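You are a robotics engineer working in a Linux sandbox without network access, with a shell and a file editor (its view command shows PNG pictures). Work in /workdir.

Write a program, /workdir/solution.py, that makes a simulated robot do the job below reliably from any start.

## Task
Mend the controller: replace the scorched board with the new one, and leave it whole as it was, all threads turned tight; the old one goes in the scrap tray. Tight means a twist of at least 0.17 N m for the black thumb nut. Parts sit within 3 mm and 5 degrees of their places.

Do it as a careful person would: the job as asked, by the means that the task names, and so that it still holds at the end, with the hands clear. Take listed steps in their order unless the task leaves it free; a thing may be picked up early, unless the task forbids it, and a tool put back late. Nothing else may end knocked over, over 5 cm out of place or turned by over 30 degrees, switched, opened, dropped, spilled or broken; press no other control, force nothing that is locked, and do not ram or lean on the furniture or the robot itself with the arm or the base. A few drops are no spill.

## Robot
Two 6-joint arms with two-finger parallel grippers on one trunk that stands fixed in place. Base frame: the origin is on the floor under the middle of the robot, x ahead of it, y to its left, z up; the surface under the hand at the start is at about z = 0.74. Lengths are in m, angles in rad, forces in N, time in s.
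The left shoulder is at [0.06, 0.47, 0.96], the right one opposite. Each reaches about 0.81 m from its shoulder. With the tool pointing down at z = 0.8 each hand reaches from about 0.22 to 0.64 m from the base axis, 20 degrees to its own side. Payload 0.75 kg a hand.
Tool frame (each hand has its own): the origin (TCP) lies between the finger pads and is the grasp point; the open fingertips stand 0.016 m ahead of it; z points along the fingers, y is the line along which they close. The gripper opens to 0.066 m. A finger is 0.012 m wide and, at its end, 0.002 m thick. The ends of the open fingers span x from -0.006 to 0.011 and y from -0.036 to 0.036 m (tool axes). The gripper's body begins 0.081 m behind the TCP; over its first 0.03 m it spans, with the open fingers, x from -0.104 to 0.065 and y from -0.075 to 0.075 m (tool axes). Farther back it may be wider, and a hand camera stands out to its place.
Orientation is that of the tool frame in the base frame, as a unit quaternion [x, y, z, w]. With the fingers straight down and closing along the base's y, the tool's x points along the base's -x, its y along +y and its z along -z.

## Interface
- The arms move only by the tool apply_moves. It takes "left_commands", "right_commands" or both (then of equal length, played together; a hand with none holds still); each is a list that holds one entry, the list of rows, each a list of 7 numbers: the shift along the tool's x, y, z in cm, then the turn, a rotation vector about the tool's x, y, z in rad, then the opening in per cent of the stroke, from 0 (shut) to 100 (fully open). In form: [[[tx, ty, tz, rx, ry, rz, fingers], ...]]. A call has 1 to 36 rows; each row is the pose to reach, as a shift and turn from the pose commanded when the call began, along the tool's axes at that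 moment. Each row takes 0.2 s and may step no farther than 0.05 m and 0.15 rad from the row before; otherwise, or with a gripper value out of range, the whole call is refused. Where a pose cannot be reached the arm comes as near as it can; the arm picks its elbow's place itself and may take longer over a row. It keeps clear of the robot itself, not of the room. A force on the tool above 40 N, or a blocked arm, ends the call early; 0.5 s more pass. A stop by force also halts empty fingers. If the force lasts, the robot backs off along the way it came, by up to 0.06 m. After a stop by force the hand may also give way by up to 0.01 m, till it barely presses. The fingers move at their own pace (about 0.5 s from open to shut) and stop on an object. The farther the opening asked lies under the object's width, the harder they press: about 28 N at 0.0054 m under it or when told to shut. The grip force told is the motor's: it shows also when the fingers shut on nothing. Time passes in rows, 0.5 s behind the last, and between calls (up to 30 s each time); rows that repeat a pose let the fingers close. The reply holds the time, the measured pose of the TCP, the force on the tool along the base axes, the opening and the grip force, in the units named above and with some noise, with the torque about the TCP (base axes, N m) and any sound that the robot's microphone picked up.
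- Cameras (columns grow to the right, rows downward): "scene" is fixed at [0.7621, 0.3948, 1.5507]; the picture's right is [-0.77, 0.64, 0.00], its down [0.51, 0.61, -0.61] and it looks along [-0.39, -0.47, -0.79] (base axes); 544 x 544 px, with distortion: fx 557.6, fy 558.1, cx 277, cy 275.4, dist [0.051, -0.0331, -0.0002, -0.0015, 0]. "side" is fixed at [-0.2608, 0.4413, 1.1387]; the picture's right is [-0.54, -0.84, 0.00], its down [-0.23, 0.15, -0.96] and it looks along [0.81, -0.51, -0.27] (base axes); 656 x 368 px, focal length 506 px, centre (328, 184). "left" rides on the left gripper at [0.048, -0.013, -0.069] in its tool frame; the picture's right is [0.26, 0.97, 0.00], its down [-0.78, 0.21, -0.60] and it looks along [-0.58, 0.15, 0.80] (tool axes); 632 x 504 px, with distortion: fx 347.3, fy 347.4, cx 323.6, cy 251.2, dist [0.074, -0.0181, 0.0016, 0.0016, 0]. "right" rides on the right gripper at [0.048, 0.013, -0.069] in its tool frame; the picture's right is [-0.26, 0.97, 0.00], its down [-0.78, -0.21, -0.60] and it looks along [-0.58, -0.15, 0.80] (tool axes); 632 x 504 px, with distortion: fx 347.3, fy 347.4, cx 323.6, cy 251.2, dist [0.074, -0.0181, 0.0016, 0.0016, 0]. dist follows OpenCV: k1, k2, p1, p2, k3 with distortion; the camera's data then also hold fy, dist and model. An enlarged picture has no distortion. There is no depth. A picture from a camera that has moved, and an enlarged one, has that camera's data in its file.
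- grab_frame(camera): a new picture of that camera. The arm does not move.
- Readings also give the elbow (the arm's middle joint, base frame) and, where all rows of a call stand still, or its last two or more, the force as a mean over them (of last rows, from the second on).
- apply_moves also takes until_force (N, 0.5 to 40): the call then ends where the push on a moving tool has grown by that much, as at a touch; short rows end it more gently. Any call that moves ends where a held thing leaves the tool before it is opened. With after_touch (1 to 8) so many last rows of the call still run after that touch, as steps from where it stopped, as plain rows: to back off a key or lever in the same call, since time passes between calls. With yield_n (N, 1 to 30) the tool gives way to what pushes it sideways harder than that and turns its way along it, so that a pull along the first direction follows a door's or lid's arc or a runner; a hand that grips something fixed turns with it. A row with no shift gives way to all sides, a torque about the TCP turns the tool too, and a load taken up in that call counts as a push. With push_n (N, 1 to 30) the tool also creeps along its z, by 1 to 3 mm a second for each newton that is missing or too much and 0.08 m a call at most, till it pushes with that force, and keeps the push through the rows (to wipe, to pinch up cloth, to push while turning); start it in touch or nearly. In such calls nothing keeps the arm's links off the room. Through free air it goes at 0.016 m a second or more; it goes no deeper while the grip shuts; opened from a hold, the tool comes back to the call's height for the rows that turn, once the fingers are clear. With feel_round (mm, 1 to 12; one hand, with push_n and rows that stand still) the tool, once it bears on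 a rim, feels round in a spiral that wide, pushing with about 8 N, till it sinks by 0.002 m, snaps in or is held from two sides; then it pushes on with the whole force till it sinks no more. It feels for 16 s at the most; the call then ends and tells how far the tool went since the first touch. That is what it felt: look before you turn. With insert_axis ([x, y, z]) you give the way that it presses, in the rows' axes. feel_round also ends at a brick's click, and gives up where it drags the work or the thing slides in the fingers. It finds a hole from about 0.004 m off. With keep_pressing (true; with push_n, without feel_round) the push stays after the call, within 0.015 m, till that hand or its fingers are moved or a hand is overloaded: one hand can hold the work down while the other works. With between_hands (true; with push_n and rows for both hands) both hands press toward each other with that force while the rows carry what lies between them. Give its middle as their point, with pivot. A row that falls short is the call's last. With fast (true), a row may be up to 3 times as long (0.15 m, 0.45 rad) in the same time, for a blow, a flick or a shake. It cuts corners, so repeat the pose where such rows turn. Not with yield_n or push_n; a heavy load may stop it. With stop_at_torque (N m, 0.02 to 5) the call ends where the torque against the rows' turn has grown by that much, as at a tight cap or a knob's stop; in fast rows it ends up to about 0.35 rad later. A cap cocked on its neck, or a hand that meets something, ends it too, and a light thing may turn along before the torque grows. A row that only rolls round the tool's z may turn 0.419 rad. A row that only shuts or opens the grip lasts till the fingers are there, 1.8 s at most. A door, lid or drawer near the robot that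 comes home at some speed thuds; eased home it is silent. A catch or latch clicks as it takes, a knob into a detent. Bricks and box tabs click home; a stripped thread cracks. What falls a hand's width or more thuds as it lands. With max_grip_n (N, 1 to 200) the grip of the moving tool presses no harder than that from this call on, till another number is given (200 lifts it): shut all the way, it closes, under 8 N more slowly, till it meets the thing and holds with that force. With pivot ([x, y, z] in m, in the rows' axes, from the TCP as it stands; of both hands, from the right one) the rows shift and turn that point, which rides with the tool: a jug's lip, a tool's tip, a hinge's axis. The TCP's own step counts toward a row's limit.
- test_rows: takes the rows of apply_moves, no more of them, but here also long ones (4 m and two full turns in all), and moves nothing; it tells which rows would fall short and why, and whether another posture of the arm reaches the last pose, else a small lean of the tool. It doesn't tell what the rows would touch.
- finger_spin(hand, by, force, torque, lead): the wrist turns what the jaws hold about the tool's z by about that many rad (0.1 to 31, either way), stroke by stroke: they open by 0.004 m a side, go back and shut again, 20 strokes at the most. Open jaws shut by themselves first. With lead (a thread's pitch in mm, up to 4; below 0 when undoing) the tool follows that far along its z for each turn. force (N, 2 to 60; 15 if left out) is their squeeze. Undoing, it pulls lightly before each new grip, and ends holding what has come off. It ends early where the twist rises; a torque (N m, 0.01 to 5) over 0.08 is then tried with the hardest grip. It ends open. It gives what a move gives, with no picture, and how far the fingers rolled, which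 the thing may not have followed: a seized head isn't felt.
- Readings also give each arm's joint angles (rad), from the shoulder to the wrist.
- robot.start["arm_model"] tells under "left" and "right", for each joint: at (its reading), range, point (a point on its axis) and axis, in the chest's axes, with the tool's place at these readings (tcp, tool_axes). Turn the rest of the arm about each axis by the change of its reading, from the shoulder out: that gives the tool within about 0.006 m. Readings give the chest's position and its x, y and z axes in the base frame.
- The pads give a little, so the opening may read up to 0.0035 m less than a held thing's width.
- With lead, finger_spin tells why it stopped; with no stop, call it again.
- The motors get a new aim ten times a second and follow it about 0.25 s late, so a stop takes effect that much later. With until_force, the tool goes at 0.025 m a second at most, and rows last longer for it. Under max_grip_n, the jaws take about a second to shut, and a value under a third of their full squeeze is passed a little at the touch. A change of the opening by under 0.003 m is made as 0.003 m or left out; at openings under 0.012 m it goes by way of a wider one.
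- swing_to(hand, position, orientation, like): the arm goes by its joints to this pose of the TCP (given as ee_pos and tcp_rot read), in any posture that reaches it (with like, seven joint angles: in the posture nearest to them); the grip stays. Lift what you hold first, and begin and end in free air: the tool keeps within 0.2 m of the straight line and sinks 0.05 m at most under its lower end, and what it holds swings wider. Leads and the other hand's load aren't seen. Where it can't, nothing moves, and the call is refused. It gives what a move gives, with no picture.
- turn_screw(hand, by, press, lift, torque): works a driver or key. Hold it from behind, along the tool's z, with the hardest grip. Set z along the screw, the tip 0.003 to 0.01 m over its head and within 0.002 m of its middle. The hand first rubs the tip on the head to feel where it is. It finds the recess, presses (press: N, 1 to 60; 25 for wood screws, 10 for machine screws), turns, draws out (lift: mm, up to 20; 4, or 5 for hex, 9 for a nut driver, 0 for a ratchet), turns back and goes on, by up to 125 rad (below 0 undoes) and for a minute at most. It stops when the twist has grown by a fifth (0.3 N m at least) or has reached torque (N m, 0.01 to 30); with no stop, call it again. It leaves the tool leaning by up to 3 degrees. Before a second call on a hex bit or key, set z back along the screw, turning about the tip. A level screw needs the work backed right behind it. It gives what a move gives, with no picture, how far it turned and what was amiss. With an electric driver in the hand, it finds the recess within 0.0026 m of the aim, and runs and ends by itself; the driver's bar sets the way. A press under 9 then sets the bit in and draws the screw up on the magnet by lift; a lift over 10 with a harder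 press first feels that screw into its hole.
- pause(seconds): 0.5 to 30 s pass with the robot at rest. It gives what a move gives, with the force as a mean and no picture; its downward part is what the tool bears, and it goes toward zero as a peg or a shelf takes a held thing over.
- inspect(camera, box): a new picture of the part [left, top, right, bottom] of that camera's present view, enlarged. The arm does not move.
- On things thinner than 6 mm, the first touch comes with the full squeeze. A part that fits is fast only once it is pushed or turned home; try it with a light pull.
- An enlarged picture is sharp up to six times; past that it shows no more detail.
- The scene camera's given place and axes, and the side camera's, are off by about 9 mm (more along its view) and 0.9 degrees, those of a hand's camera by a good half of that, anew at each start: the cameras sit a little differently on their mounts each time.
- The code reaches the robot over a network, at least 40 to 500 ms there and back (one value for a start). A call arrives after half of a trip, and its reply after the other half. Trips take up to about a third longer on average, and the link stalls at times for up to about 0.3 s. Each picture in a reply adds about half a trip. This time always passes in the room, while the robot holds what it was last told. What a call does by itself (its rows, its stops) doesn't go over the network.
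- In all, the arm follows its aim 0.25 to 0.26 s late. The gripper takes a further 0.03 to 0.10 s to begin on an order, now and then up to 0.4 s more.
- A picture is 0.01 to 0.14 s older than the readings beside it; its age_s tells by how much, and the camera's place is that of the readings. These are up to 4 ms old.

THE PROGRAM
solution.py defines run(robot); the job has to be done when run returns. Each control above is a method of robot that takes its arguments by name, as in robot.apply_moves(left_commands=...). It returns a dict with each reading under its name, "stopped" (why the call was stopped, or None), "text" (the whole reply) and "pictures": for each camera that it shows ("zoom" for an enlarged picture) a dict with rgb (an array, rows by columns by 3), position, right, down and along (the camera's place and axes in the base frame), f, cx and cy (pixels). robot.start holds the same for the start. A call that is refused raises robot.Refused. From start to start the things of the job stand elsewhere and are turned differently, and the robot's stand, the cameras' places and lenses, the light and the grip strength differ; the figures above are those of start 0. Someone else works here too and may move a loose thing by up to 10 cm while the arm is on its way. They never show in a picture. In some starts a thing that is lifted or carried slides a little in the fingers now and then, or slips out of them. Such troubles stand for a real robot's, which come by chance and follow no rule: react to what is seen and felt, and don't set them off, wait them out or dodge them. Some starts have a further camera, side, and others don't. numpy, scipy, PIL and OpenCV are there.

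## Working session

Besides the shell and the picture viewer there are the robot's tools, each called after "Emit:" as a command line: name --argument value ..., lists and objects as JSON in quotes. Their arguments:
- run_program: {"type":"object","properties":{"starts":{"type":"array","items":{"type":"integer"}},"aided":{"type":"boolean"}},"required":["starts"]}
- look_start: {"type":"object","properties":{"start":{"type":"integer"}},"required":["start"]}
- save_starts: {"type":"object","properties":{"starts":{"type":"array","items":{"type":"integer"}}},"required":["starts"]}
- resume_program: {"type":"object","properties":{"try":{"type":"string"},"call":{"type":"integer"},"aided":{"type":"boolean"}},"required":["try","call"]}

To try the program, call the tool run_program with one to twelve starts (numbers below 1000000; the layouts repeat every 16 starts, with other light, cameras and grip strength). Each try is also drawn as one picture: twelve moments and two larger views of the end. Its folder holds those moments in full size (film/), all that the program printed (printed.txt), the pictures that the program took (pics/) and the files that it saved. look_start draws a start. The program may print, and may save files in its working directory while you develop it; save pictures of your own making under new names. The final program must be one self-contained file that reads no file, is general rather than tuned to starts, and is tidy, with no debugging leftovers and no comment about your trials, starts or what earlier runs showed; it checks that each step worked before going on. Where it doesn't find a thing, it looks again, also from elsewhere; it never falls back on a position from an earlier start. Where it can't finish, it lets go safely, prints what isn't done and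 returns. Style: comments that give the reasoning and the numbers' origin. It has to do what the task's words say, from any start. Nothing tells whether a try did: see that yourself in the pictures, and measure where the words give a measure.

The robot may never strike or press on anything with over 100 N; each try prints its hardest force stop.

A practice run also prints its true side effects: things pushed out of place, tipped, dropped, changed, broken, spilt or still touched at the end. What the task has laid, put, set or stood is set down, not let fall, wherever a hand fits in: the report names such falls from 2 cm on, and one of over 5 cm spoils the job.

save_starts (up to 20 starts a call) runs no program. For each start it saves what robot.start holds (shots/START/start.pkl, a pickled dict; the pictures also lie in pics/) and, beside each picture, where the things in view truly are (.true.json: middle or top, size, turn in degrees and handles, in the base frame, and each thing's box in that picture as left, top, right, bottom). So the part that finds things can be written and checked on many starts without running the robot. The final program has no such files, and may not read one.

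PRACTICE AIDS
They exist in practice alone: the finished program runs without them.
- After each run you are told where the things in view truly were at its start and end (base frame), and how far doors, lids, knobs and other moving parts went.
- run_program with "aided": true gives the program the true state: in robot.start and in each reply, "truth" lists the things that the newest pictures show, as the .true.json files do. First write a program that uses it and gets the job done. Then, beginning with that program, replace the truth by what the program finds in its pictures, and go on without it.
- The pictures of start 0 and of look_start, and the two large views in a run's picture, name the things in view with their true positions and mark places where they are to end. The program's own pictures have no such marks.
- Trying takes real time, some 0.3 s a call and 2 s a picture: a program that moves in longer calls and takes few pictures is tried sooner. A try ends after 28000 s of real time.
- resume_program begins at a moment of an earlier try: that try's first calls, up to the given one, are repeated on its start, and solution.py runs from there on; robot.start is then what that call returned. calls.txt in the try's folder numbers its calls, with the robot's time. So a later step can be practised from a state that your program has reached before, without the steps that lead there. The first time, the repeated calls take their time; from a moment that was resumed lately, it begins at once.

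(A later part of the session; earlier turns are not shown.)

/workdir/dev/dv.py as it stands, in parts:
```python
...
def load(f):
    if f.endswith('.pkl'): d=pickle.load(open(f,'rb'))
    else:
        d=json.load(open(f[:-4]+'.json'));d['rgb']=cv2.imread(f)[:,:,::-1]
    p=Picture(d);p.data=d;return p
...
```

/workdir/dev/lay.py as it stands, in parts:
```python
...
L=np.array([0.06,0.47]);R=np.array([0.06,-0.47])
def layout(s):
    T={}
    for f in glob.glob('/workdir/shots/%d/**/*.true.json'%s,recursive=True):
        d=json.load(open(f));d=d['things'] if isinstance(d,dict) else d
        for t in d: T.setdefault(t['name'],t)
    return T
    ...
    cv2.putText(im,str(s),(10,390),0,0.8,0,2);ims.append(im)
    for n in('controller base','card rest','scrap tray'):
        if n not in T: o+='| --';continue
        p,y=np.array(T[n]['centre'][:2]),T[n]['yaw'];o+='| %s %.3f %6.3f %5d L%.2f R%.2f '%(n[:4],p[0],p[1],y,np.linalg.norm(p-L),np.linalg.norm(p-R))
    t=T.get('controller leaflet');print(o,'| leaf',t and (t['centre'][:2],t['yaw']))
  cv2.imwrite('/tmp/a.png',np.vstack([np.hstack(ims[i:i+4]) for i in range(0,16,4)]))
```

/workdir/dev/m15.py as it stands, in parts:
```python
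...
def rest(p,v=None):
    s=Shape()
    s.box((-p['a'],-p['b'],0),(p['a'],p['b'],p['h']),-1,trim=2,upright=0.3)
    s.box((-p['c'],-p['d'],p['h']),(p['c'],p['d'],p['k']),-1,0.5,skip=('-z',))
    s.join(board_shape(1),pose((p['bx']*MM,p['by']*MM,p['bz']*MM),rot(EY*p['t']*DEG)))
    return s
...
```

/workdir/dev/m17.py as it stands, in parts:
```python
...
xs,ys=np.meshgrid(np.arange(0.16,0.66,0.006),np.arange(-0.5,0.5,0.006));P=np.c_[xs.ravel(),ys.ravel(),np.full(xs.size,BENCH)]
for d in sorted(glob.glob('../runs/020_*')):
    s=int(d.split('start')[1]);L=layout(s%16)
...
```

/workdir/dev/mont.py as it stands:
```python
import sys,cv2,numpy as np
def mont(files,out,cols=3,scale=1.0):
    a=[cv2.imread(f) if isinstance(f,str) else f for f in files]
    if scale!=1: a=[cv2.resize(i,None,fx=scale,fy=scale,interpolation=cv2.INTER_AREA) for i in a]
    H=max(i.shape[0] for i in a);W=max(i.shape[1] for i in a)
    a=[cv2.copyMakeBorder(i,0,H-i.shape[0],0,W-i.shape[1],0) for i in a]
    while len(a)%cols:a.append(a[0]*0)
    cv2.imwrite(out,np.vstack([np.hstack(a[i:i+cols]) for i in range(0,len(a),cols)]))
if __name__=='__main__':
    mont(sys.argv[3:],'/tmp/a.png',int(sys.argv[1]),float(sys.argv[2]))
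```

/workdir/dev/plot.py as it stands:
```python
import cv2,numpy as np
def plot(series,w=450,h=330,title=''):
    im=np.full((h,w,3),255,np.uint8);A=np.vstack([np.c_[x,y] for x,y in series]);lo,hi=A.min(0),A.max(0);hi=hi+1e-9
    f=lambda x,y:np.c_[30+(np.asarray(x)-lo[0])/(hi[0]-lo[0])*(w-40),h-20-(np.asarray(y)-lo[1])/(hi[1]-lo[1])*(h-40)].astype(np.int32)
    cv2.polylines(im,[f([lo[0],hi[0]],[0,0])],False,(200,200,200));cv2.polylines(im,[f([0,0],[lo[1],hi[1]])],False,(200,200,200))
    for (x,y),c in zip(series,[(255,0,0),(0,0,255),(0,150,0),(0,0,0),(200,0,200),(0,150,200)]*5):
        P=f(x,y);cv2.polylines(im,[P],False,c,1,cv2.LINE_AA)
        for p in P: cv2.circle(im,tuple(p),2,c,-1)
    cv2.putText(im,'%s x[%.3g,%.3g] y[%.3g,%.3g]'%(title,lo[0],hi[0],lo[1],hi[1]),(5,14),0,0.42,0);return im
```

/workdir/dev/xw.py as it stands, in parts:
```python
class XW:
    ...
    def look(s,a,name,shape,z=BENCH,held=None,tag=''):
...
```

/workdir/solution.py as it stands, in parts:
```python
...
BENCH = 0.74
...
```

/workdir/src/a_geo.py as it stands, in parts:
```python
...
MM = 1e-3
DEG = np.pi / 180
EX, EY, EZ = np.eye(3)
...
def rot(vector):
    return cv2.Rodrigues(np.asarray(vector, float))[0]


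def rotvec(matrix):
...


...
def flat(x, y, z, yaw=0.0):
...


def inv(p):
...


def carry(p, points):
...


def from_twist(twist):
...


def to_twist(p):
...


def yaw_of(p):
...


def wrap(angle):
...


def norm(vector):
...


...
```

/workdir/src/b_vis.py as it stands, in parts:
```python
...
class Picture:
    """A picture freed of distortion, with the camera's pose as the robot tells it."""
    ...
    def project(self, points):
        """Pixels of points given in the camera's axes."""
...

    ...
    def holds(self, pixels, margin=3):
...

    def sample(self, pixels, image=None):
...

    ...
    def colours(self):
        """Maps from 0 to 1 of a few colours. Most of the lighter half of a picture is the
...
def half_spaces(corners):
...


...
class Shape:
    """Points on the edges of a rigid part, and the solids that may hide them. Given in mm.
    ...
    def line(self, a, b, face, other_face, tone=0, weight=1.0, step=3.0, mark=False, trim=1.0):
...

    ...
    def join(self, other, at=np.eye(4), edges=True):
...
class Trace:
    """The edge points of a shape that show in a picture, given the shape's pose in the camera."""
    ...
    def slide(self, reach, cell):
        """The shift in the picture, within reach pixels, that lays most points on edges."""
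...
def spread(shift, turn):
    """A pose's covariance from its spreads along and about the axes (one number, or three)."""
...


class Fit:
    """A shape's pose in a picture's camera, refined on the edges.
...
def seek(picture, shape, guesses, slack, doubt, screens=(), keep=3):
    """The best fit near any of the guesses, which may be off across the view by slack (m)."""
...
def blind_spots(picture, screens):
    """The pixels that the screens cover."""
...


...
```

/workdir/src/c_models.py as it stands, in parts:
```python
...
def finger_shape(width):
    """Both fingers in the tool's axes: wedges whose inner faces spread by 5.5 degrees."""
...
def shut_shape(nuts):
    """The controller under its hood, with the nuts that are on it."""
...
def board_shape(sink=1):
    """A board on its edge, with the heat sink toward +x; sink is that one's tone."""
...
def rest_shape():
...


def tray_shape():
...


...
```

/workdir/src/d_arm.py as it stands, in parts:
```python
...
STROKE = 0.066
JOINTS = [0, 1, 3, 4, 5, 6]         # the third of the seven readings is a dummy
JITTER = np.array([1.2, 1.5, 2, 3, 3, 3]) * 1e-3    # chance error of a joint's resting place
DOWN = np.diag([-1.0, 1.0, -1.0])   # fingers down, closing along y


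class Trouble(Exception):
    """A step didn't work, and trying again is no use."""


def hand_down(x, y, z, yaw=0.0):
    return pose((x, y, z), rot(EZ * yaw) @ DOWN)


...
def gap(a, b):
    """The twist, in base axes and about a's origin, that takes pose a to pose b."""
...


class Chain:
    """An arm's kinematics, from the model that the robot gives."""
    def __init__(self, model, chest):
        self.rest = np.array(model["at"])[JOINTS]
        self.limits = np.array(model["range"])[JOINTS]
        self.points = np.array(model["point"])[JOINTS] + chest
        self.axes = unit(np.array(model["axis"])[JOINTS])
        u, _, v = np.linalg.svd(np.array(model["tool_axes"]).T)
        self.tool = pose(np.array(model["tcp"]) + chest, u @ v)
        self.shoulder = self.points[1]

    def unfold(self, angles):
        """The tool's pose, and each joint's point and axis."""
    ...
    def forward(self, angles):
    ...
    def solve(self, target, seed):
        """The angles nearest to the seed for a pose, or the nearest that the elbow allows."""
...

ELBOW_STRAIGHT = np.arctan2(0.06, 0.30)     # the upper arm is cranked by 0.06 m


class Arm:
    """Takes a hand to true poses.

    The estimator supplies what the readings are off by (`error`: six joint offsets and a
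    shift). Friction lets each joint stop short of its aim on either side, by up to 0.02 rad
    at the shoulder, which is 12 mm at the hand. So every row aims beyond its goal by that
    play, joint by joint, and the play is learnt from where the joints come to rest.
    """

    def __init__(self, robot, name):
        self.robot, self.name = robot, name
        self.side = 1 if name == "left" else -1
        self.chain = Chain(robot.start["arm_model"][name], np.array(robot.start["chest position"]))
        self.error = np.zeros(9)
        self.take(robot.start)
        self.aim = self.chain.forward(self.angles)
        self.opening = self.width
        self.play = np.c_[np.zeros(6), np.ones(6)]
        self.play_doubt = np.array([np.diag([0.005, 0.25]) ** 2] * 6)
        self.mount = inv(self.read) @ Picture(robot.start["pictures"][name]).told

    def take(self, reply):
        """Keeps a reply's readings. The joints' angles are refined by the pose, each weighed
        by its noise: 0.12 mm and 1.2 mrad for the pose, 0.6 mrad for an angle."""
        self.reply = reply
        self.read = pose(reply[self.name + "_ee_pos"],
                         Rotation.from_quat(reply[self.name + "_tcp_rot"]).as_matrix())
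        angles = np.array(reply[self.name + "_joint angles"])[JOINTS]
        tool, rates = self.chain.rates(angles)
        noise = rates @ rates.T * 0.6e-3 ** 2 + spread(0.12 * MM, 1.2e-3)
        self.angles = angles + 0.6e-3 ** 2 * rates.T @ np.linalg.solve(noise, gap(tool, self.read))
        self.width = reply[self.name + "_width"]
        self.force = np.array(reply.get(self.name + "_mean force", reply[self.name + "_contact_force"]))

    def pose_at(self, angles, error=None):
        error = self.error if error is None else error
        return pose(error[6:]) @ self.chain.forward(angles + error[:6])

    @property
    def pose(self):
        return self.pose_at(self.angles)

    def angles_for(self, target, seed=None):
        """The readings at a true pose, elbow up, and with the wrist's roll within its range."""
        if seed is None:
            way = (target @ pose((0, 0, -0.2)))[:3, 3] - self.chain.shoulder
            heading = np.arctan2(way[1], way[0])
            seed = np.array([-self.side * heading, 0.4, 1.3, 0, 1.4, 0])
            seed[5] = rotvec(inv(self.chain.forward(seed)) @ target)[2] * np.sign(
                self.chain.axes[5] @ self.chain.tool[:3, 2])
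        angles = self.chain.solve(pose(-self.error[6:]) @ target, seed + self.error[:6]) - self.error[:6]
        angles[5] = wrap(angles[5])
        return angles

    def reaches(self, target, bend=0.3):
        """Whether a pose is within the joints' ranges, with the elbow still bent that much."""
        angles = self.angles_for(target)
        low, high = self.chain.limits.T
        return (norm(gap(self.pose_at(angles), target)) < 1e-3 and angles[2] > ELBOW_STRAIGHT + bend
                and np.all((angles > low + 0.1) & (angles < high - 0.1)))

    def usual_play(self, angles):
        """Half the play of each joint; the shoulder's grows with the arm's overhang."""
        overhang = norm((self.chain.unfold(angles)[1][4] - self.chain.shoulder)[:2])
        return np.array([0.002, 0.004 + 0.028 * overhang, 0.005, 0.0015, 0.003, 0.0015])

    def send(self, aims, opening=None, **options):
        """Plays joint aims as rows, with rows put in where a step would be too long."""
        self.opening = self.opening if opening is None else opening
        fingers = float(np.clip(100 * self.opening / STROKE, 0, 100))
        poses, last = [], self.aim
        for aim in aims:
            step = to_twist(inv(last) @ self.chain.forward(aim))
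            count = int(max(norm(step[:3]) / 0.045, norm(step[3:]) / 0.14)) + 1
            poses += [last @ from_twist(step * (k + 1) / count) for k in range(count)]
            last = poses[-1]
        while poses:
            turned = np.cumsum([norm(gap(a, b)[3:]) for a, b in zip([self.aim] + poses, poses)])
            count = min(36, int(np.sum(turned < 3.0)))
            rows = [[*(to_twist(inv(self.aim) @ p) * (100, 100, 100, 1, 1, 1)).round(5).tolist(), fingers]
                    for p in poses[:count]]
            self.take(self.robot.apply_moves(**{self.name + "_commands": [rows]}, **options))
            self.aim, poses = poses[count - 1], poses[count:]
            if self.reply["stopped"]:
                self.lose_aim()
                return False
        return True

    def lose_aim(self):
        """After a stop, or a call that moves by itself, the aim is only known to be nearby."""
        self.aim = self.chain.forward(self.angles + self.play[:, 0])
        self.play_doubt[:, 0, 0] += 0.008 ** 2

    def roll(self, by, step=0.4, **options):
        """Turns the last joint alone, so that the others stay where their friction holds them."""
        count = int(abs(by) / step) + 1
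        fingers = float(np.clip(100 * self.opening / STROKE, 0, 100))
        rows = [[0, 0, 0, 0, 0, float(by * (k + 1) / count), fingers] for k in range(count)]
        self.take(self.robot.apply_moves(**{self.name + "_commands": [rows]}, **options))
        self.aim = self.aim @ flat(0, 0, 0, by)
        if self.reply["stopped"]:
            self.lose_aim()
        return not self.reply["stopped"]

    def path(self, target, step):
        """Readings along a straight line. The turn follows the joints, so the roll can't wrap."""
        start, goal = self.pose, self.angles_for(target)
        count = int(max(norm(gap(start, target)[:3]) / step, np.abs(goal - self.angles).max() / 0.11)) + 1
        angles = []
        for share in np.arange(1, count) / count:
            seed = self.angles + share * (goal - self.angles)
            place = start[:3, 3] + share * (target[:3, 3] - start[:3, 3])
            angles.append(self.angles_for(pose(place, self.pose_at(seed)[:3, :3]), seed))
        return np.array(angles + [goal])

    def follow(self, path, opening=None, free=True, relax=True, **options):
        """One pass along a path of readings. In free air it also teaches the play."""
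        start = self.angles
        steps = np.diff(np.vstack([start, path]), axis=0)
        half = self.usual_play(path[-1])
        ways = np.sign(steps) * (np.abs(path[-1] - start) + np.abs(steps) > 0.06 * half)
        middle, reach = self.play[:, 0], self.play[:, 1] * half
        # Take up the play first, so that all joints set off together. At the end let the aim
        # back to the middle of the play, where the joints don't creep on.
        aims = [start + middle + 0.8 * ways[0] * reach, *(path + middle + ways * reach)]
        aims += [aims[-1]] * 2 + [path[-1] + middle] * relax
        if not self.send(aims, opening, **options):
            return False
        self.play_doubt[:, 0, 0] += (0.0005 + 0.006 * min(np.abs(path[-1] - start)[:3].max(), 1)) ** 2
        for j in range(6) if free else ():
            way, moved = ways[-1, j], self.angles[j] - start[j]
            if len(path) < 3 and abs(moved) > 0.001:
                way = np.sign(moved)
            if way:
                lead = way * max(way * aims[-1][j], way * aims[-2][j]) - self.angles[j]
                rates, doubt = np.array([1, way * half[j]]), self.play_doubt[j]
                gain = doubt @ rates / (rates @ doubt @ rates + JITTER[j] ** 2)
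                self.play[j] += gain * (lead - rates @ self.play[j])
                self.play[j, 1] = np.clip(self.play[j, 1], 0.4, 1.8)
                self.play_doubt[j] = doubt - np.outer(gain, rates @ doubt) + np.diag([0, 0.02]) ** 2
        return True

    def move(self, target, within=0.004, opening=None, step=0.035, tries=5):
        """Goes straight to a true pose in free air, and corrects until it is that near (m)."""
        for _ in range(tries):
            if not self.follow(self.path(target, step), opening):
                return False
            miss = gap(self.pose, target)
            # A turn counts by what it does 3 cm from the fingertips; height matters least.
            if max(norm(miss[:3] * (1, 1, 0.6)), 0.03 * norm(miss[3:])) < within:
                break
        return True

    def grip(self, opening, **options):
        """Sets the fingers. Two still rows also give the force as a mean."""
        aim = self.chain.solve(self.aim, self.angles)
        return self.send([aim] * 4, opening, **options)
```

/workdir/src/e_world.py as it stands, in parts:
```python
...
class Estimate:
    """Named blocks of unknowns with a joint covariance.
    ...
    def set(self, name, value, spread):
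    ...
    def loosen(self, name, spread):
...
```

```bash
cd /workdir; python3 - <<'E'
s=open('src/d_arm.py').read()
s=s.replace('''DOWN = np.diag([-1.0, 1.0, -1.0])   # fingers down, closing along y


class Trouble(Exception):
    """A step didn't work, and trying again is no use."""


def hand_down(x, y, z, yaw=0.0):
    return pose((x, y, z), rot(EZ * yaw) @ DOWN)
''','''STIFFNESS = np.array([200, 265, 350, 65, 90, 22])   # N m / rad: motor torque over the lag
ELBOW_STRAIGHT = np.arctan2(0.06, 0.30)             # the upper arm is cranked by 0.06 m
DOWN = np.diag([-1.0, 1.0, -1.0])   # fingers down, closing along y


class Upset(Exception):
    """A step didn't go as meant. It may be tried again after a fresh look."""


class Trouble(Exception):
    """A step didn't work, and trying again is no use."""


def hand_down(place, heading=0.0, lean=0.0, flipped=False):
    """A tool's pose. The fingers point down, or lean their tips toward the heading, and close
    across it. The camera trails behind them, unless the hand is flipped."""
    return pose(place, rot(EZ * heading) @ rot(-EY * lean) @ DOWN @ rot(EZ * np.pi * flipped))
''')
s=s.replace('''        self.shoulder = self.points[1]
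''','''        self.shoulder, elbow, wrist = self.points[[1, 2, 4]]
        self.span = norm(elbow - self.shoulder) + norm(wrist - elbow)
        self.wrist = carry(inv(self.tool), wrist)
''')
s=s.replace('''

ELBOW_STRAIGHT = np.arctan2(0.06, 0.30)     # the upper arm is cranked by 0.06 m
''','')
a=s.index("class Arm:")
s=s[:a]+'''class Arm:
    """Takes a hand to true poses.

    The estimator supplies what the readings are off by (`error`: six joint offsets and a
    shift). Friction lets each joint stop short of its aim on either side, by up to 0.02 rad
    at the shoulder, which is 12 mm at the hand. So every row aims beyond its goal by that
    play, joint by joint, and the play is learnt from where the joints come to rest.
    """

    def __init__(self, robot, name):
        self.robot, self.name = robot, name
        self.side = 1 if name == "left" else -1
        self.chain = Chain(robot.start["arm_model"][name], np.array(robot.start["chest position"]))
        self.error = np.zeros(9)
        self.take(robot.start)
        self.aim = self.chain.forward(self.angles)
        self.opening = self.width
        self.load = 0.0
        self.heard = ""
        self.play = np.c_[np.zeros(6), np.ones(6)]
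        self.play_doubt = np.array([np.diag([0.005, 0.25]) ** 2] * 6)

    def take(self, reply):
        self.reply = reply
        self.read = pose(reply[self.name + "_ee_pos"],
                         Rotation.from_quat(reply[self.name + "_tcp_rot"]).as_matrix())
        self.angles = self.refined(np.array(reply[self.name + "_joint angles"])[JOINTS], self.read)
        self.width = reply[self.name + "_width"]
        self.force = np.array(reply.get(self.name + "_mean force", reply[self.name + "_contact_force"]))
        self.torque = np.array(reply[self.name + "_moment"]) @ self.read[:3, 2]

    def refined(self, angles, read):
        """Joint angles refined by a pose that was read, each weighed by its noise: 0.12 mm
        and 1.2 mrad for the pose, 0.6 mrad for an angle."""
        tool, rates = self.chain.rates(angles)
        noise = rates @ rates.T * 0.6e-3 ** 2 + spread(0.12 * MM, 1.2e-3)
        return angles + 0.6e-3 ** 2 * rates.T @ np.linalg.solve(noise, gap(tool, read))

    def pose_at(self, angles, error=None):
        error = self.error if error is None else error
        return pose(error[6:]) @ self.chain.forward(angles + error[:6])

    @property
    def pose(self):
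        return self.pose_at(self.angles)

    def angles_for(self, target, seed=None):
        """The readings at a true pose, elbow up, and with the wrist's roll within its range."""
        if seed is None:
            way = carry(target, self.chain.wrist) - self.chain.shoulder
            seed = np.array([-self.side * np.arctan2(way[1], way[0]), 0.4, 1.3, 0, 1.4, 0])
            seed[5] = rotvec(inv(self.chain.forward(seed)) @ target)[2]
        angles = self.chain.solve(pose(-self.error[6:]) @ target, seed + self.error[:6]) - self.error[:6]
        angles[5] = wrap(angles[5])
        return angles

    def ease(self, target):
        """How far (m) a pose lies within reach. An angle to spare counts 0.1 m a radian, be it
        to a joint's limit or to the straight wrist, where two joints would fight."""
        spare = self.chain.span - norm(carry(target, self.chain.wrist) - self.chain.shoulder)
        if spare < 0:
            return spare
        angles = self.angles_for(target)
        low, high = self.chain.limits.T
        return min(spare, 0.1 * min(*(angles - low), *(high - angles), angles[4] - 0.15))

    def usual_play(self, angles):
        """Half the play of each joint; the shoulder's grows with the arm's overhang."""
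        overhang = norm((self.chain.unfold(angles)[1][4] - self.chain.shoulder)[:2])
        return np.array([0.002, 0.004 + 0.028 * overhang, 0.005, 0.0015, 0.003, 0.0015])

    def lead(self, angles, force):
        """How far the aims have to lead the joints for the hand to exert a force."""
        return self.chain.rates(angles)[1][:3].T @ force / STIFFNESS

    def call(self, rows, **options):
        """Plays rows of twists from the present aim; tells whether they ran to their end."""
        fingers = float(np.clip(100 * self.opening / STROKE, 0, 100))
        rows = [[*(row * np.array([100, 100, 100, 1, 1, 1])).round(5).tolist(), fingers] for row in rows]
        self.take(self.robot.apply_moves(**{self.name + "_commands": [rows]}, **options))
        self.heard += "".join(line for line in self.reply["text"].splitlines() if "heard" in line)
        if self.reply["stopped"]:
            # After a stop the robot aims at where the hand is.
            self.aim = self.chain.forward(self.angles + self.play[:, 0])
            self.play_doubt[:, 0, 0] += 0.008 ** 2
        return not self.reply["stopped"]

    def send(self, aims, opening=None, **options):
        """Plays joint aims as rows, with rows put in where a step would be too long."""
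        self.opening = self.opening if opening is None else opening
        poses, last = [], self.aim
        for aim in np.clip(aims, *(self.chain.limits + (0.01, -0.01)).T):
            step = to_twist(inv(last) @ self.chain.forward(aim))
            count = int(max(norm(step[:3]) / 0.045, norm(step[3:]) / 0.14)) + 1
            poses += [last @ from_twist(step * (k + 1) / count) for k in range(count)]
            last = poses[-1]
        while poses:
            turned = np.cumsum([norm(gap(a, b)[3:]) for a, b in zip([self.aim] + poses, poses)])
            count = min(36, int(np.sum(turned < 3.0)))
            if not self.call([to_twist(inv(self.aim) @ p) for p in poses[:count]], **options):
                raise Upset(f"the {self.name} hand was {self.reply['stopped']}")
            self.aim, poses = poses[count - 1], poses[count:]

    def roll(self, by, step=0.4, **options):
        """Turns the last joint alone, so that the others stay where their friction holds them."""
        count = int(abs(by) / step) + 1
        done = self.call([np.r_[np.zeros(5), by * (k + 1) / count] for k in range(count)], **options)
        if done:
            self.aim = self.aim @ flat(0, 0, 0, by)
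        return done

    def path(self, target, step=0.035, start=None):
        """Readings along a straight line. The turn follows the joints, so the roll can't wrap."""
        start = self.angles if start is None else start
        origin, goal = self.pose_at(start), self.angles_for(target)
        count = int(max(norm(gap(origin, target)[:3]) / step, np.abs(goal - start).max() / 0.11)) + 1
        angles = []
        for share in np.arange(1, count) / count:
            seed = start + share * (goal - start)
            place = origin[:3, 3] + share * (target[:3, 3] - origin[:3, 3])
            angles.append(self.angles_for(pose(place, self.pose_at(seed)[:3, :3]), seed))
        return np.array(angles + [goal])

    def follow(self, path, opening=None, free=True, relax=True):
        """One pass along a path of readings. In free air it also teaches the play."""
        start = self.angles
        steps = np.diff(np.vstack([start, path]), axis=0)
        half = self.usual_play(path[-1])
        ways = np.sign(steps) * (np.abs(path[-1] - start) + np.abs(steps) > 0.06 * half)
        bearing = np.array([self.lead(angles, EZ * self.load) for angles in path])
        middle, reach = self.play[:, 0] + bearing, self.play[:, 1] * half
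        # Take up the play first, so that all joints set off together. At the end let the aim
        # back to the middle of the play, where the joints don't creep on.
        aims = [start + middle[0] + 0.8 * ways[0] * reach, *(path + middle + ways * reach)]
        aims += [aims[-1]] * 2 + [path[-1] + middle[-1]] * relax
        self.send(aims, opening)
        self.play_doubt[:, 0, 0] += (0.0005 + 0.006 * min(np.abs(path[-1] - start)[:3].max(), 1)) ** 2
        for j in range(6) if free else ():
            way, moved = ways[-1, j], self.angles[j] - start[j]
            if len(path) < 3 and abs(moved) > 0.001:
                way = np.sign(moved)
            if way:
                lead = way * max(way * aims[-1][j], way * aims[-2][j]) - self.angles[j] - bearing[-1, j]
                rates, doubt = np.array([1, way * half[j]]), self.play_doubt[j]
                gain = doubt @ rates / (rates @ doubt @ rates + JITTER[j] ** 2)
                self.play[j] += gain * (lead - rates @ self.play[j])
                self.play[j, 1] = np.clip(self.play[j, 1], 0.4, 1.8)
                self.play_doubt[j] = doubt - np.outer(gain, rates @ doubt) + np.diag([0, 0.02]) ** 2

    def miss(self, target):
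        """A turn counts by what it does 3 cm from the fingertips; height matters least."""
        miss = gap(self.pose, target)
        return max(norm(miss[:3] * (1, 1, 0.6)), 0.03 * norm(miss[3:]))

    def move(self, target, within=0.01, opening=None, tries=5):
        """Goes straight to a true pose in free air, and corrects until it is that near (m)."""
        for attempt in range(tries):
            if self.miss(target) < within and (attempt or opening is None):
                break
            self.follow(self.path(target), opening)

    def ease_to(self, target, relax=True):
        """One slow pass toward a pose, where the hand may meet something on the way."""
        self.follow(self.path(target, 0.003), free=False, relax=relax)

    def press(self, force, at=None):
        """Pushes straight down (N), over and above the joints' friction, or stops pushing."""
        angles = self.angles if at is None else self.angles_for(at, self.angles)
        lead = self.lead(angles, -EZ * force)
        friction = np.tanh(lead / 0.002) * self.play[:, 1] * self.usual_play(angles)
        last, aim = self.chain.solve(self.aim, self.angles), angles + self.play[:, 0] + lead + friction
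        self.send([last + (aim - last) * min(k / 3, 1) for k in range(1, 7)])

    def grip(self, opening, force=200):
        """Sets the fingers; 200 N lifts the limit on their squeeze."""
        self.send([self.chain.solve(self.aim, self.angles)] * 4, opening, max_grip_n=force)
'''
open('src/d_arm.py','w').write(s)
E
cat > src/f_cell.py <<'E'


class Thing:
    """A loose thing: its model, the colours to find it by, and its place on the bench."""

    def __init__(self, name, estimate, shape, marks, size, least, roughness=1.0):
        self.name, self.estimate = name, estimate
        self.shape, self.marks = shape, marks
        self.size = np.array(size) * MM     # half length, half width, height
        self.least = least                  # edge points that a search has to confirm
        self.roughness = roughness          # how much worse than usual its model is
        self.stands = False

    @property
    def pose(self):
        x, y, yaw = self.estimate[self.name]
        return flat(x, y, BENCH, yaw)

    def put(self, at, doubt):
        self.estimate.set(self.name, [at[0, 3], at[1, 3], yaw_of(at)], [doubt, doubt, 8 * doubt])
        self.stands = True

    def stirred(self, by):
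        self.estimate.loosen(self.name, [by, by, 10 * by])

    def block(self, margin=0.0):
        x, y, top = self.size + margin
        return np.array([(-x, -y, 0), (x, y, top)])


def block_points(low, high, step=0.02):
    """Points on the faces of a block."""
    axes = [np.linspace(a, b, int((b - a) / step) + 2) for a, b in zip(low, high)]
    grid = np.stack(np.meshgrid(*axes), -1).reshape(-1, 3)
    return grid[np.any((grid == low) | (grid == high), axis=1)]


class Hand(Arm):
    """An arm with its camera, and what it holds."""

    def __init__(self, robot, name, estimate):
        super().__init__(robot, name)
        self.estimate = estimate
        # The readings are "some millimetres and mostly 2 to 6 degrees" off, in all.
        estimate.set(name, np.zeros(9), np.r_[np.array([1, 1.2, 1.2, 2.2, 2.2, 1.5]) * DEG, [3 * MM] * 3])
        self.mount = inv(self.read) @ Picture(robot.start["pictures"][name]).told
        self.eye = inv(self.mount)          # the tool's pose in the camera
        self.last_look = self.angles
        self.held, self.grasp = None, None  # a thing, and its pose in the tool
        # Rail, small camera, large camera, motor and wrist, in mm and the tool's axes.
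        camera = -13 * self.side
        self.body = np.vstack([block_points(*block) for block in MM * np.array([
            [(-34, -75, -110), (34, 75, -81)], [(34, camera - 14, -92), (68, camera + 14, -60)],
            [(-116, -33, -160), (-45, 33, -92)], [(-45, -28, -150), (28, 28, -110)],
            [(-28, -28, -215), (28, 28, -150)]])])

    def finger_points(self, opening):
        half = opening / 2 / MM
        return np.vstack([block_points(*block) for block in MM * np.array([
            [(-8, -half - 9, -4), (13, half + 9, 16)], [(-17, -half - 21, -29), (18, half + 21, -4)],
            [(-24, -half - 27, -81), (24, half + 27, -29)]])])

    def photo(self, fingers=True):
        """A picture, with the readings it was taken at and the solids that block its view."""
        picture = Picture(self.robot.grab_frame(camera=self.name)["pictures"][self.name])
        for _ in range(2):
            self.angles = self.refined(self.angles, picture.told @ inv(self.mount))
        picture.hand, picture.angles = self, self.angles
        picture.fingers = Shape().join(finger_shape(self.width), self.eye).solids
        return picture

    def find_fingers(self):
        """The camera sits some millimetres off its told place; the fingers' outline shows where."""
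        picture = self.photo()
        shape, told, fits = finger_shape(self.width), inv(self.mount), []
        shape.solids = []
        for nearer in np.arange(-18, 19, 3) * MM:
            guess = pose(EZ * nearer) @ told
            shift = Trace(picture, shape, guess).slide(60, 3)[1] / picture.f * 0.085
            fits.append(Fit(picture, shape, told, spread(0.01, 0.005), begin=pose((*shift, 0)) @ guess,
                            reach=10))
        best = max(fits, key=lambda fit: fit.merit)
        if best.share > 0.8:
            self.eye = best.seen
        return best.share > 0.8

    def camera(self, angles, error=None):
        return self.pose_at(angles, error) @ inv(self.eye)


class Chart:
    """Which part of the bench is bare, and how high things stand on the rest."""

    CELL = 0.004
    X, Y = np.arange(0.0, 0.9, CELL), np.arange(-0.7, 0.7, CELL)

    def __init__(self):
        x, y = np.meshgrid(self.X, self.Y, indexing="ij")
        self.places = np.dstack([x, y, np.full(x.shape, BENCH)])
        self.plain, self.rough = np.zeros(x.shape, bool), np.zeros(x.shape, bool)
        self.bare, self.unknown = np.zeros(x.shape, bool), np.full(x.shape, 0.28, np.float32)

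    def cells(self, points):
        index = np.round((points[:, :2] - (self.X[0], self.Y[0])) / self.CELL).astype(int)
        return tuple(np.clip(index, 0, np.array(self.bare.shape) - 1).T)

    def footprint(self, thing, margin, at=None):
        (x0, y0, _), (x1, y1, _) = thing.block(margin)
        corners = carry(thing.pose if at is None else at, [(x0, y0, 0), (x1, y0, 0), (x1, y1, 0), (x0, y1, 0)])
        outline = np.array(self.cells(corners)[::-1], np.int32).T
        return cv2.fillConvexPoly(np.zeros(self.bare.shape, np.uint8), outline, 1) > 0

    def depth_in(self, area):
        return cv2.distanceTransform(area.astype(np.uint8), cv2.DIST_L2, 5) * self.CELL

    def add(self, picture, things):
        """Notes where a picture shows smooth grey, and where it shows anything else."""
        view = inv(picture.hand.camera(picture.angles))
        known = Shape()
        for thing in things:
            known.solids.append(half_spaces(carry(view @ thing.pose, block_points(*thing.block(0.008), 1))))
        # The fingers are bulkier near the camera than their model, so follow their dark.
        fingers = blind_spots(picture, picture.fingers) > 0.5
        _, blobs = cv2.connectedComponents((fingers | (picture.colours["dark"] > 0.5)).astype(np.uint8))
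        blind = cv2.dilate(np.isin(blobs, np.unique(blobs[fingers])).astype(np.uint8), np.ones((13, 13)))
        blind = (blind > 0) | (blind_spots(picture, known.solids) > 0)
        # Lines, such as the bench's edge, stand out against the grain; soft shadows don't.
        level = np.log(picture.tones[..., 0] + 10)
        lines = np.abs(cv2.GaussianBlur(level, (0, 0), 1.2) - cv2.GaussianBlur(level, (0, 0), 2.5))
        grey = picture.colours["grey"] > 0.5
        odd = ~grey | (lines > max(0.008, 7 * np.median(lines[grey & ~blind])))
        points = carry(view, self.places)
        pixels = picture.project(points)
        shown = picture.holds(pixels, 6) & (points[..., 2] > 0.05) & (np.linalg.norm(points, axis=2) < 0.6)
        shown &= picture.sample(pixels, blind.astype(np.float32)) == 0
        odd = picture.sample(pixels, cv2.dilate(odd.astype(np.float32), np.ones((3, 3)))) > 0.5
        self.plain |= shown & ~odd
        self.rough |= shown & odd
        # The floor and the leaflet are grey too. Bench is only what joins the things' places
        # by a way 3 cm wide, with no line across it.
        feet = np.any([self.footprint(thing, 0.012) for thing in things], axis=0)
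        near = np.any([self.footprint(thing, 0.025) for thing in things], axis=0)
        self.plain |= near
        self.rough &= ~feet
        ground = self.plain & ~self.rough
        _, parts = cv2.connectedComponents((self.depth_in(ground) > 0.015).astype(np.uint8))
        core = np.isin(parts, np.unique(parts[feet])) & (parts > 0)
        self.bare = ground & (self.depth_in(~core) < 0.017)
        # Whatever else stands there is taken to rise as steeply as the leaflet, and as high.
        self.unknown = np.minimum(2 * self.depth_in(~self.bare), 0.28)

    def heights(self, things):
        result = self.unknown.copy()
        for thing in things:
            area = self.footprint(thing, 0.008)
            result[area] = np.maximum(result[area], thing.size[2])
        return result

    def room(self, heights, points, may_touch=False):
        """How far the lowest of the points is above what lies beneath it."""
        under = heights[self.cells(points)]
        room = points[:, 2] - BENCH - under
        return np.min(room[under > 0] if may_touch else room, initial=1.0)

    def has_room(self, thing, at, others, margin):
        """Whether a thing could stand there with a margin of bare bench all round."""
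        return not self.heights(others)[self.footprint(thing, margin, at)].any()
E
cat > dev/m18.py <<'E'
from dv import *
from lay import layout
exec(open('../src/f_cell.py').read())
ims=[]
for d in sorted(glob.glob('../runs/020_*')):
    s=int(d.split('start')[1]);L=layout(s%16);est=Estimate();ch=Chart()
    L.setdefault('scrap tray',dict(centre=[0.491,0.013],yaw=62))
    TH=[Thing('controller base',est,shut_shape([0,1]),SHUT_MARKS,(76,33,89),150),Thing('card rest',est,rest_shape().join(board_shape(),REST_SEAT),REST_MARKS,(30,35,58),120),Thing('scrap tray',est,tray_shape(),TRAY_MARKS,(75,55,28),70)]
    for t in TH: t.put(flat(*L[t.name]['centre'][:2],BENCH,L[t.name]['yaw']*DEG),0.001)
    class H: pass
    for side in('left','right'):
        pics=[load(d+'/%s%s.pkl'%(side,n)) for n in 'CBA'];best=None
        for p in pics:
            e=p.data['extra'];p.fingers=Shape().join(finger_shape(e['width']),e['eye']).solids;p.angles=p.told
            for t in TH:
                f=seek(p,t.shape,[inv(p.told)@t.pose@flat(0,0,dz,a*DEG) for dz in(-0.015,0,0.015) for a in(-5,0,5)],0.04,spread(0.02,0.07),p.fingers)
                if f and f.share>0.65 and (best is None or f.merit>best[0]): best=(f.merit,inv(p.told)@t.pose@inv(f.seen))
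        h=H();h.camera=lambda a:a@best[1]
        for p in pics: p.hand=h;ch.add(p,TH)
    im=np.zeros(ch.bare.shape+(3,),np.uint8);im[ch.plain]=(90,90,90);im[ch.rough]=(0,0,200);im[ch.bare]=(255,255,255)
    for t in TH: im[ch.footprint(t,0)]=(0,160,0)
    if 'controller leaflet' in L:
        l=L['controller leaflet'];W=flat(*l['centre'][:2],0,l['yaw']*DEG);c=np.array(ch.cells(carry(W,[(-0.21,-0.0965,0),(0.21,-0.0965,0)]))[::-1]).T;cv2.line(im,tuple(c[0].tolist()),tuple(c[1].tolist()),(255,100,0))
    im=cv2.resize(im[::-1,::-1][30:200],None,fx=1.7,fy=1.7,interpolation=cv2.INTER_NEAREST);cv2.putText(im,str(s),(5,25),0,0.8,(0,255,255),2);ims.append(im)
mont(ims,'/tmp/a.png',3)
E
cd dev; python3 m18.py
```

```text
(no output)
```

View /tmp/a.png

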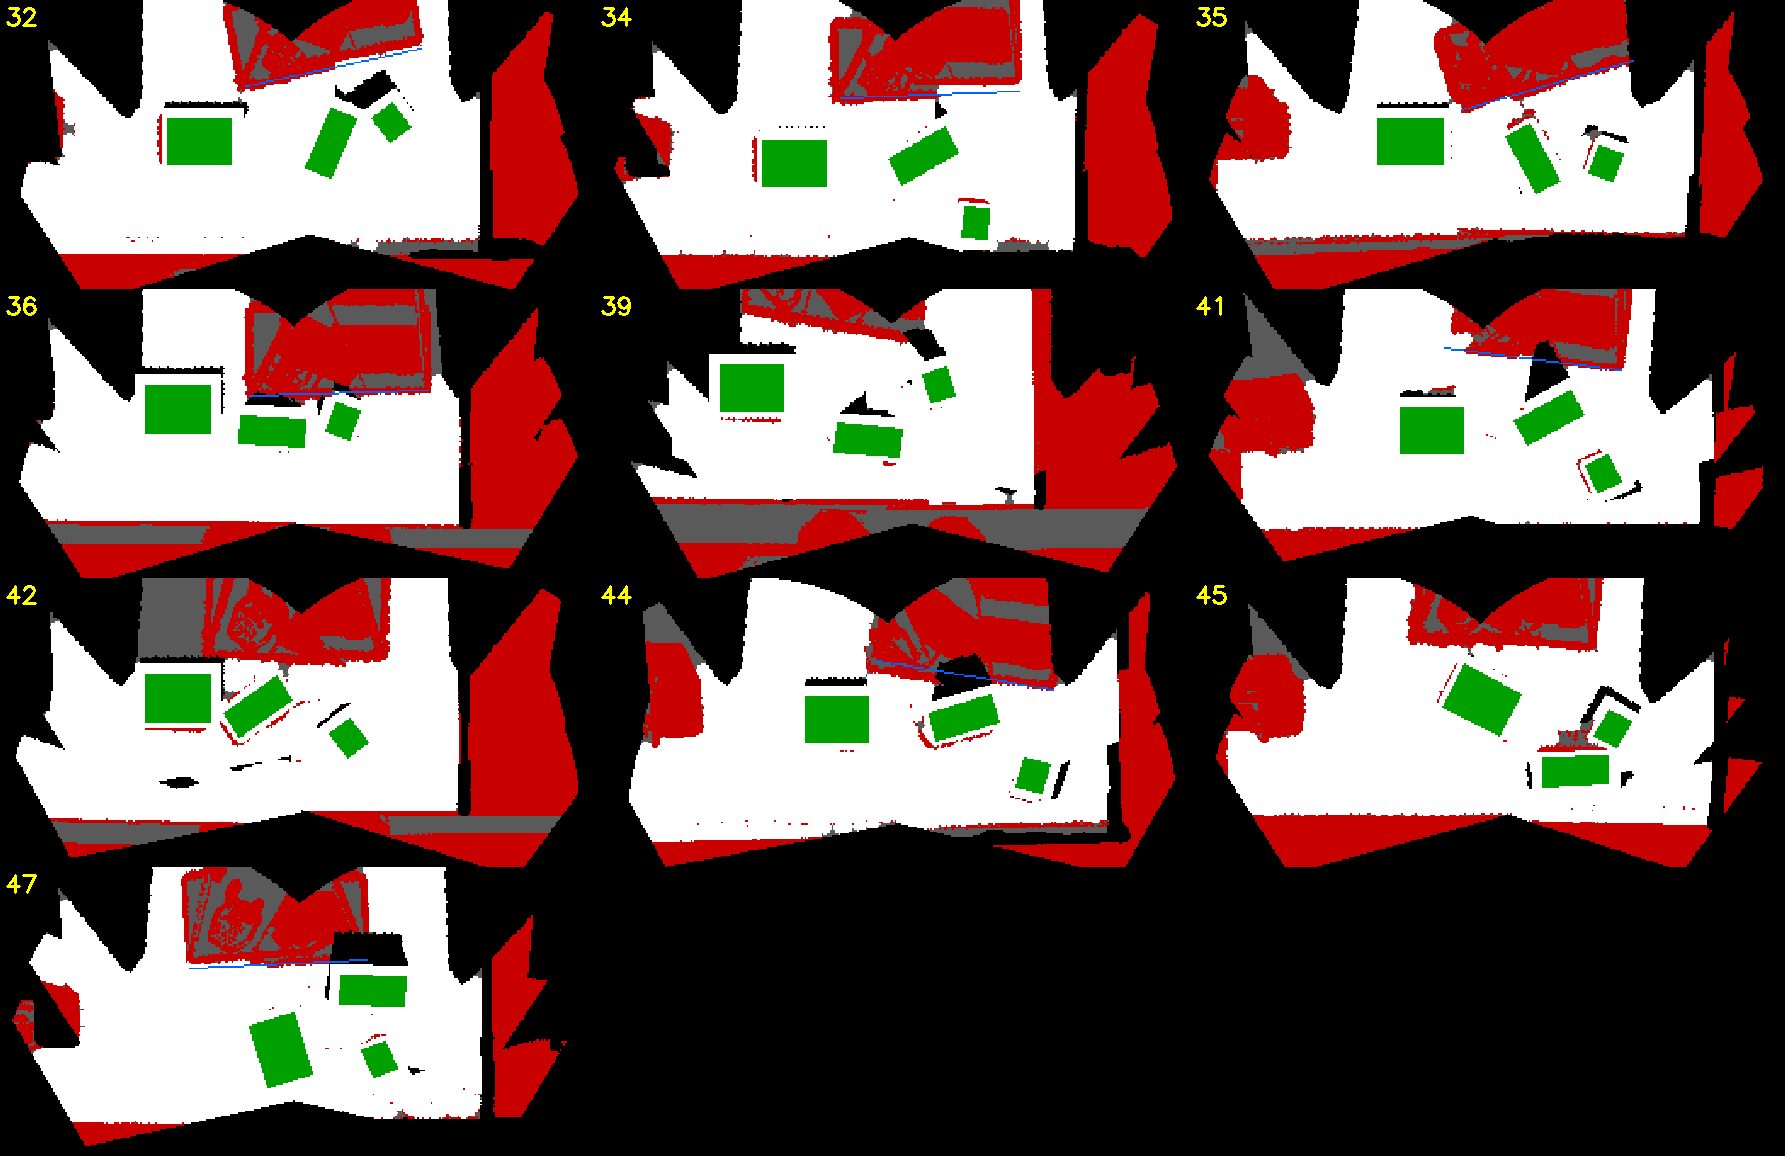

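```bash
cd /workdir; cat > dev/m19.py <<'E'
from dv import *
from plot import plot
ims=[]
for s in(32,34,36,39,44,45,47,42):
  for side in('left','right'):
    p=load('../runs/020_start%d/%sA.pkl'%(s,side))
    c=p.rgb[0:170,200:440,::-1].astype(np.float32);m=np.median(c);ims.append(cv2.resize(np.clip((c-m)*3+140,0,255).astype(np.uint8),None,fx=1.6,fy=1.6))
mont(ims,'/tmp/a.png',4)
E
cd dev; python3 m19.py
```

```text
(no output)
```

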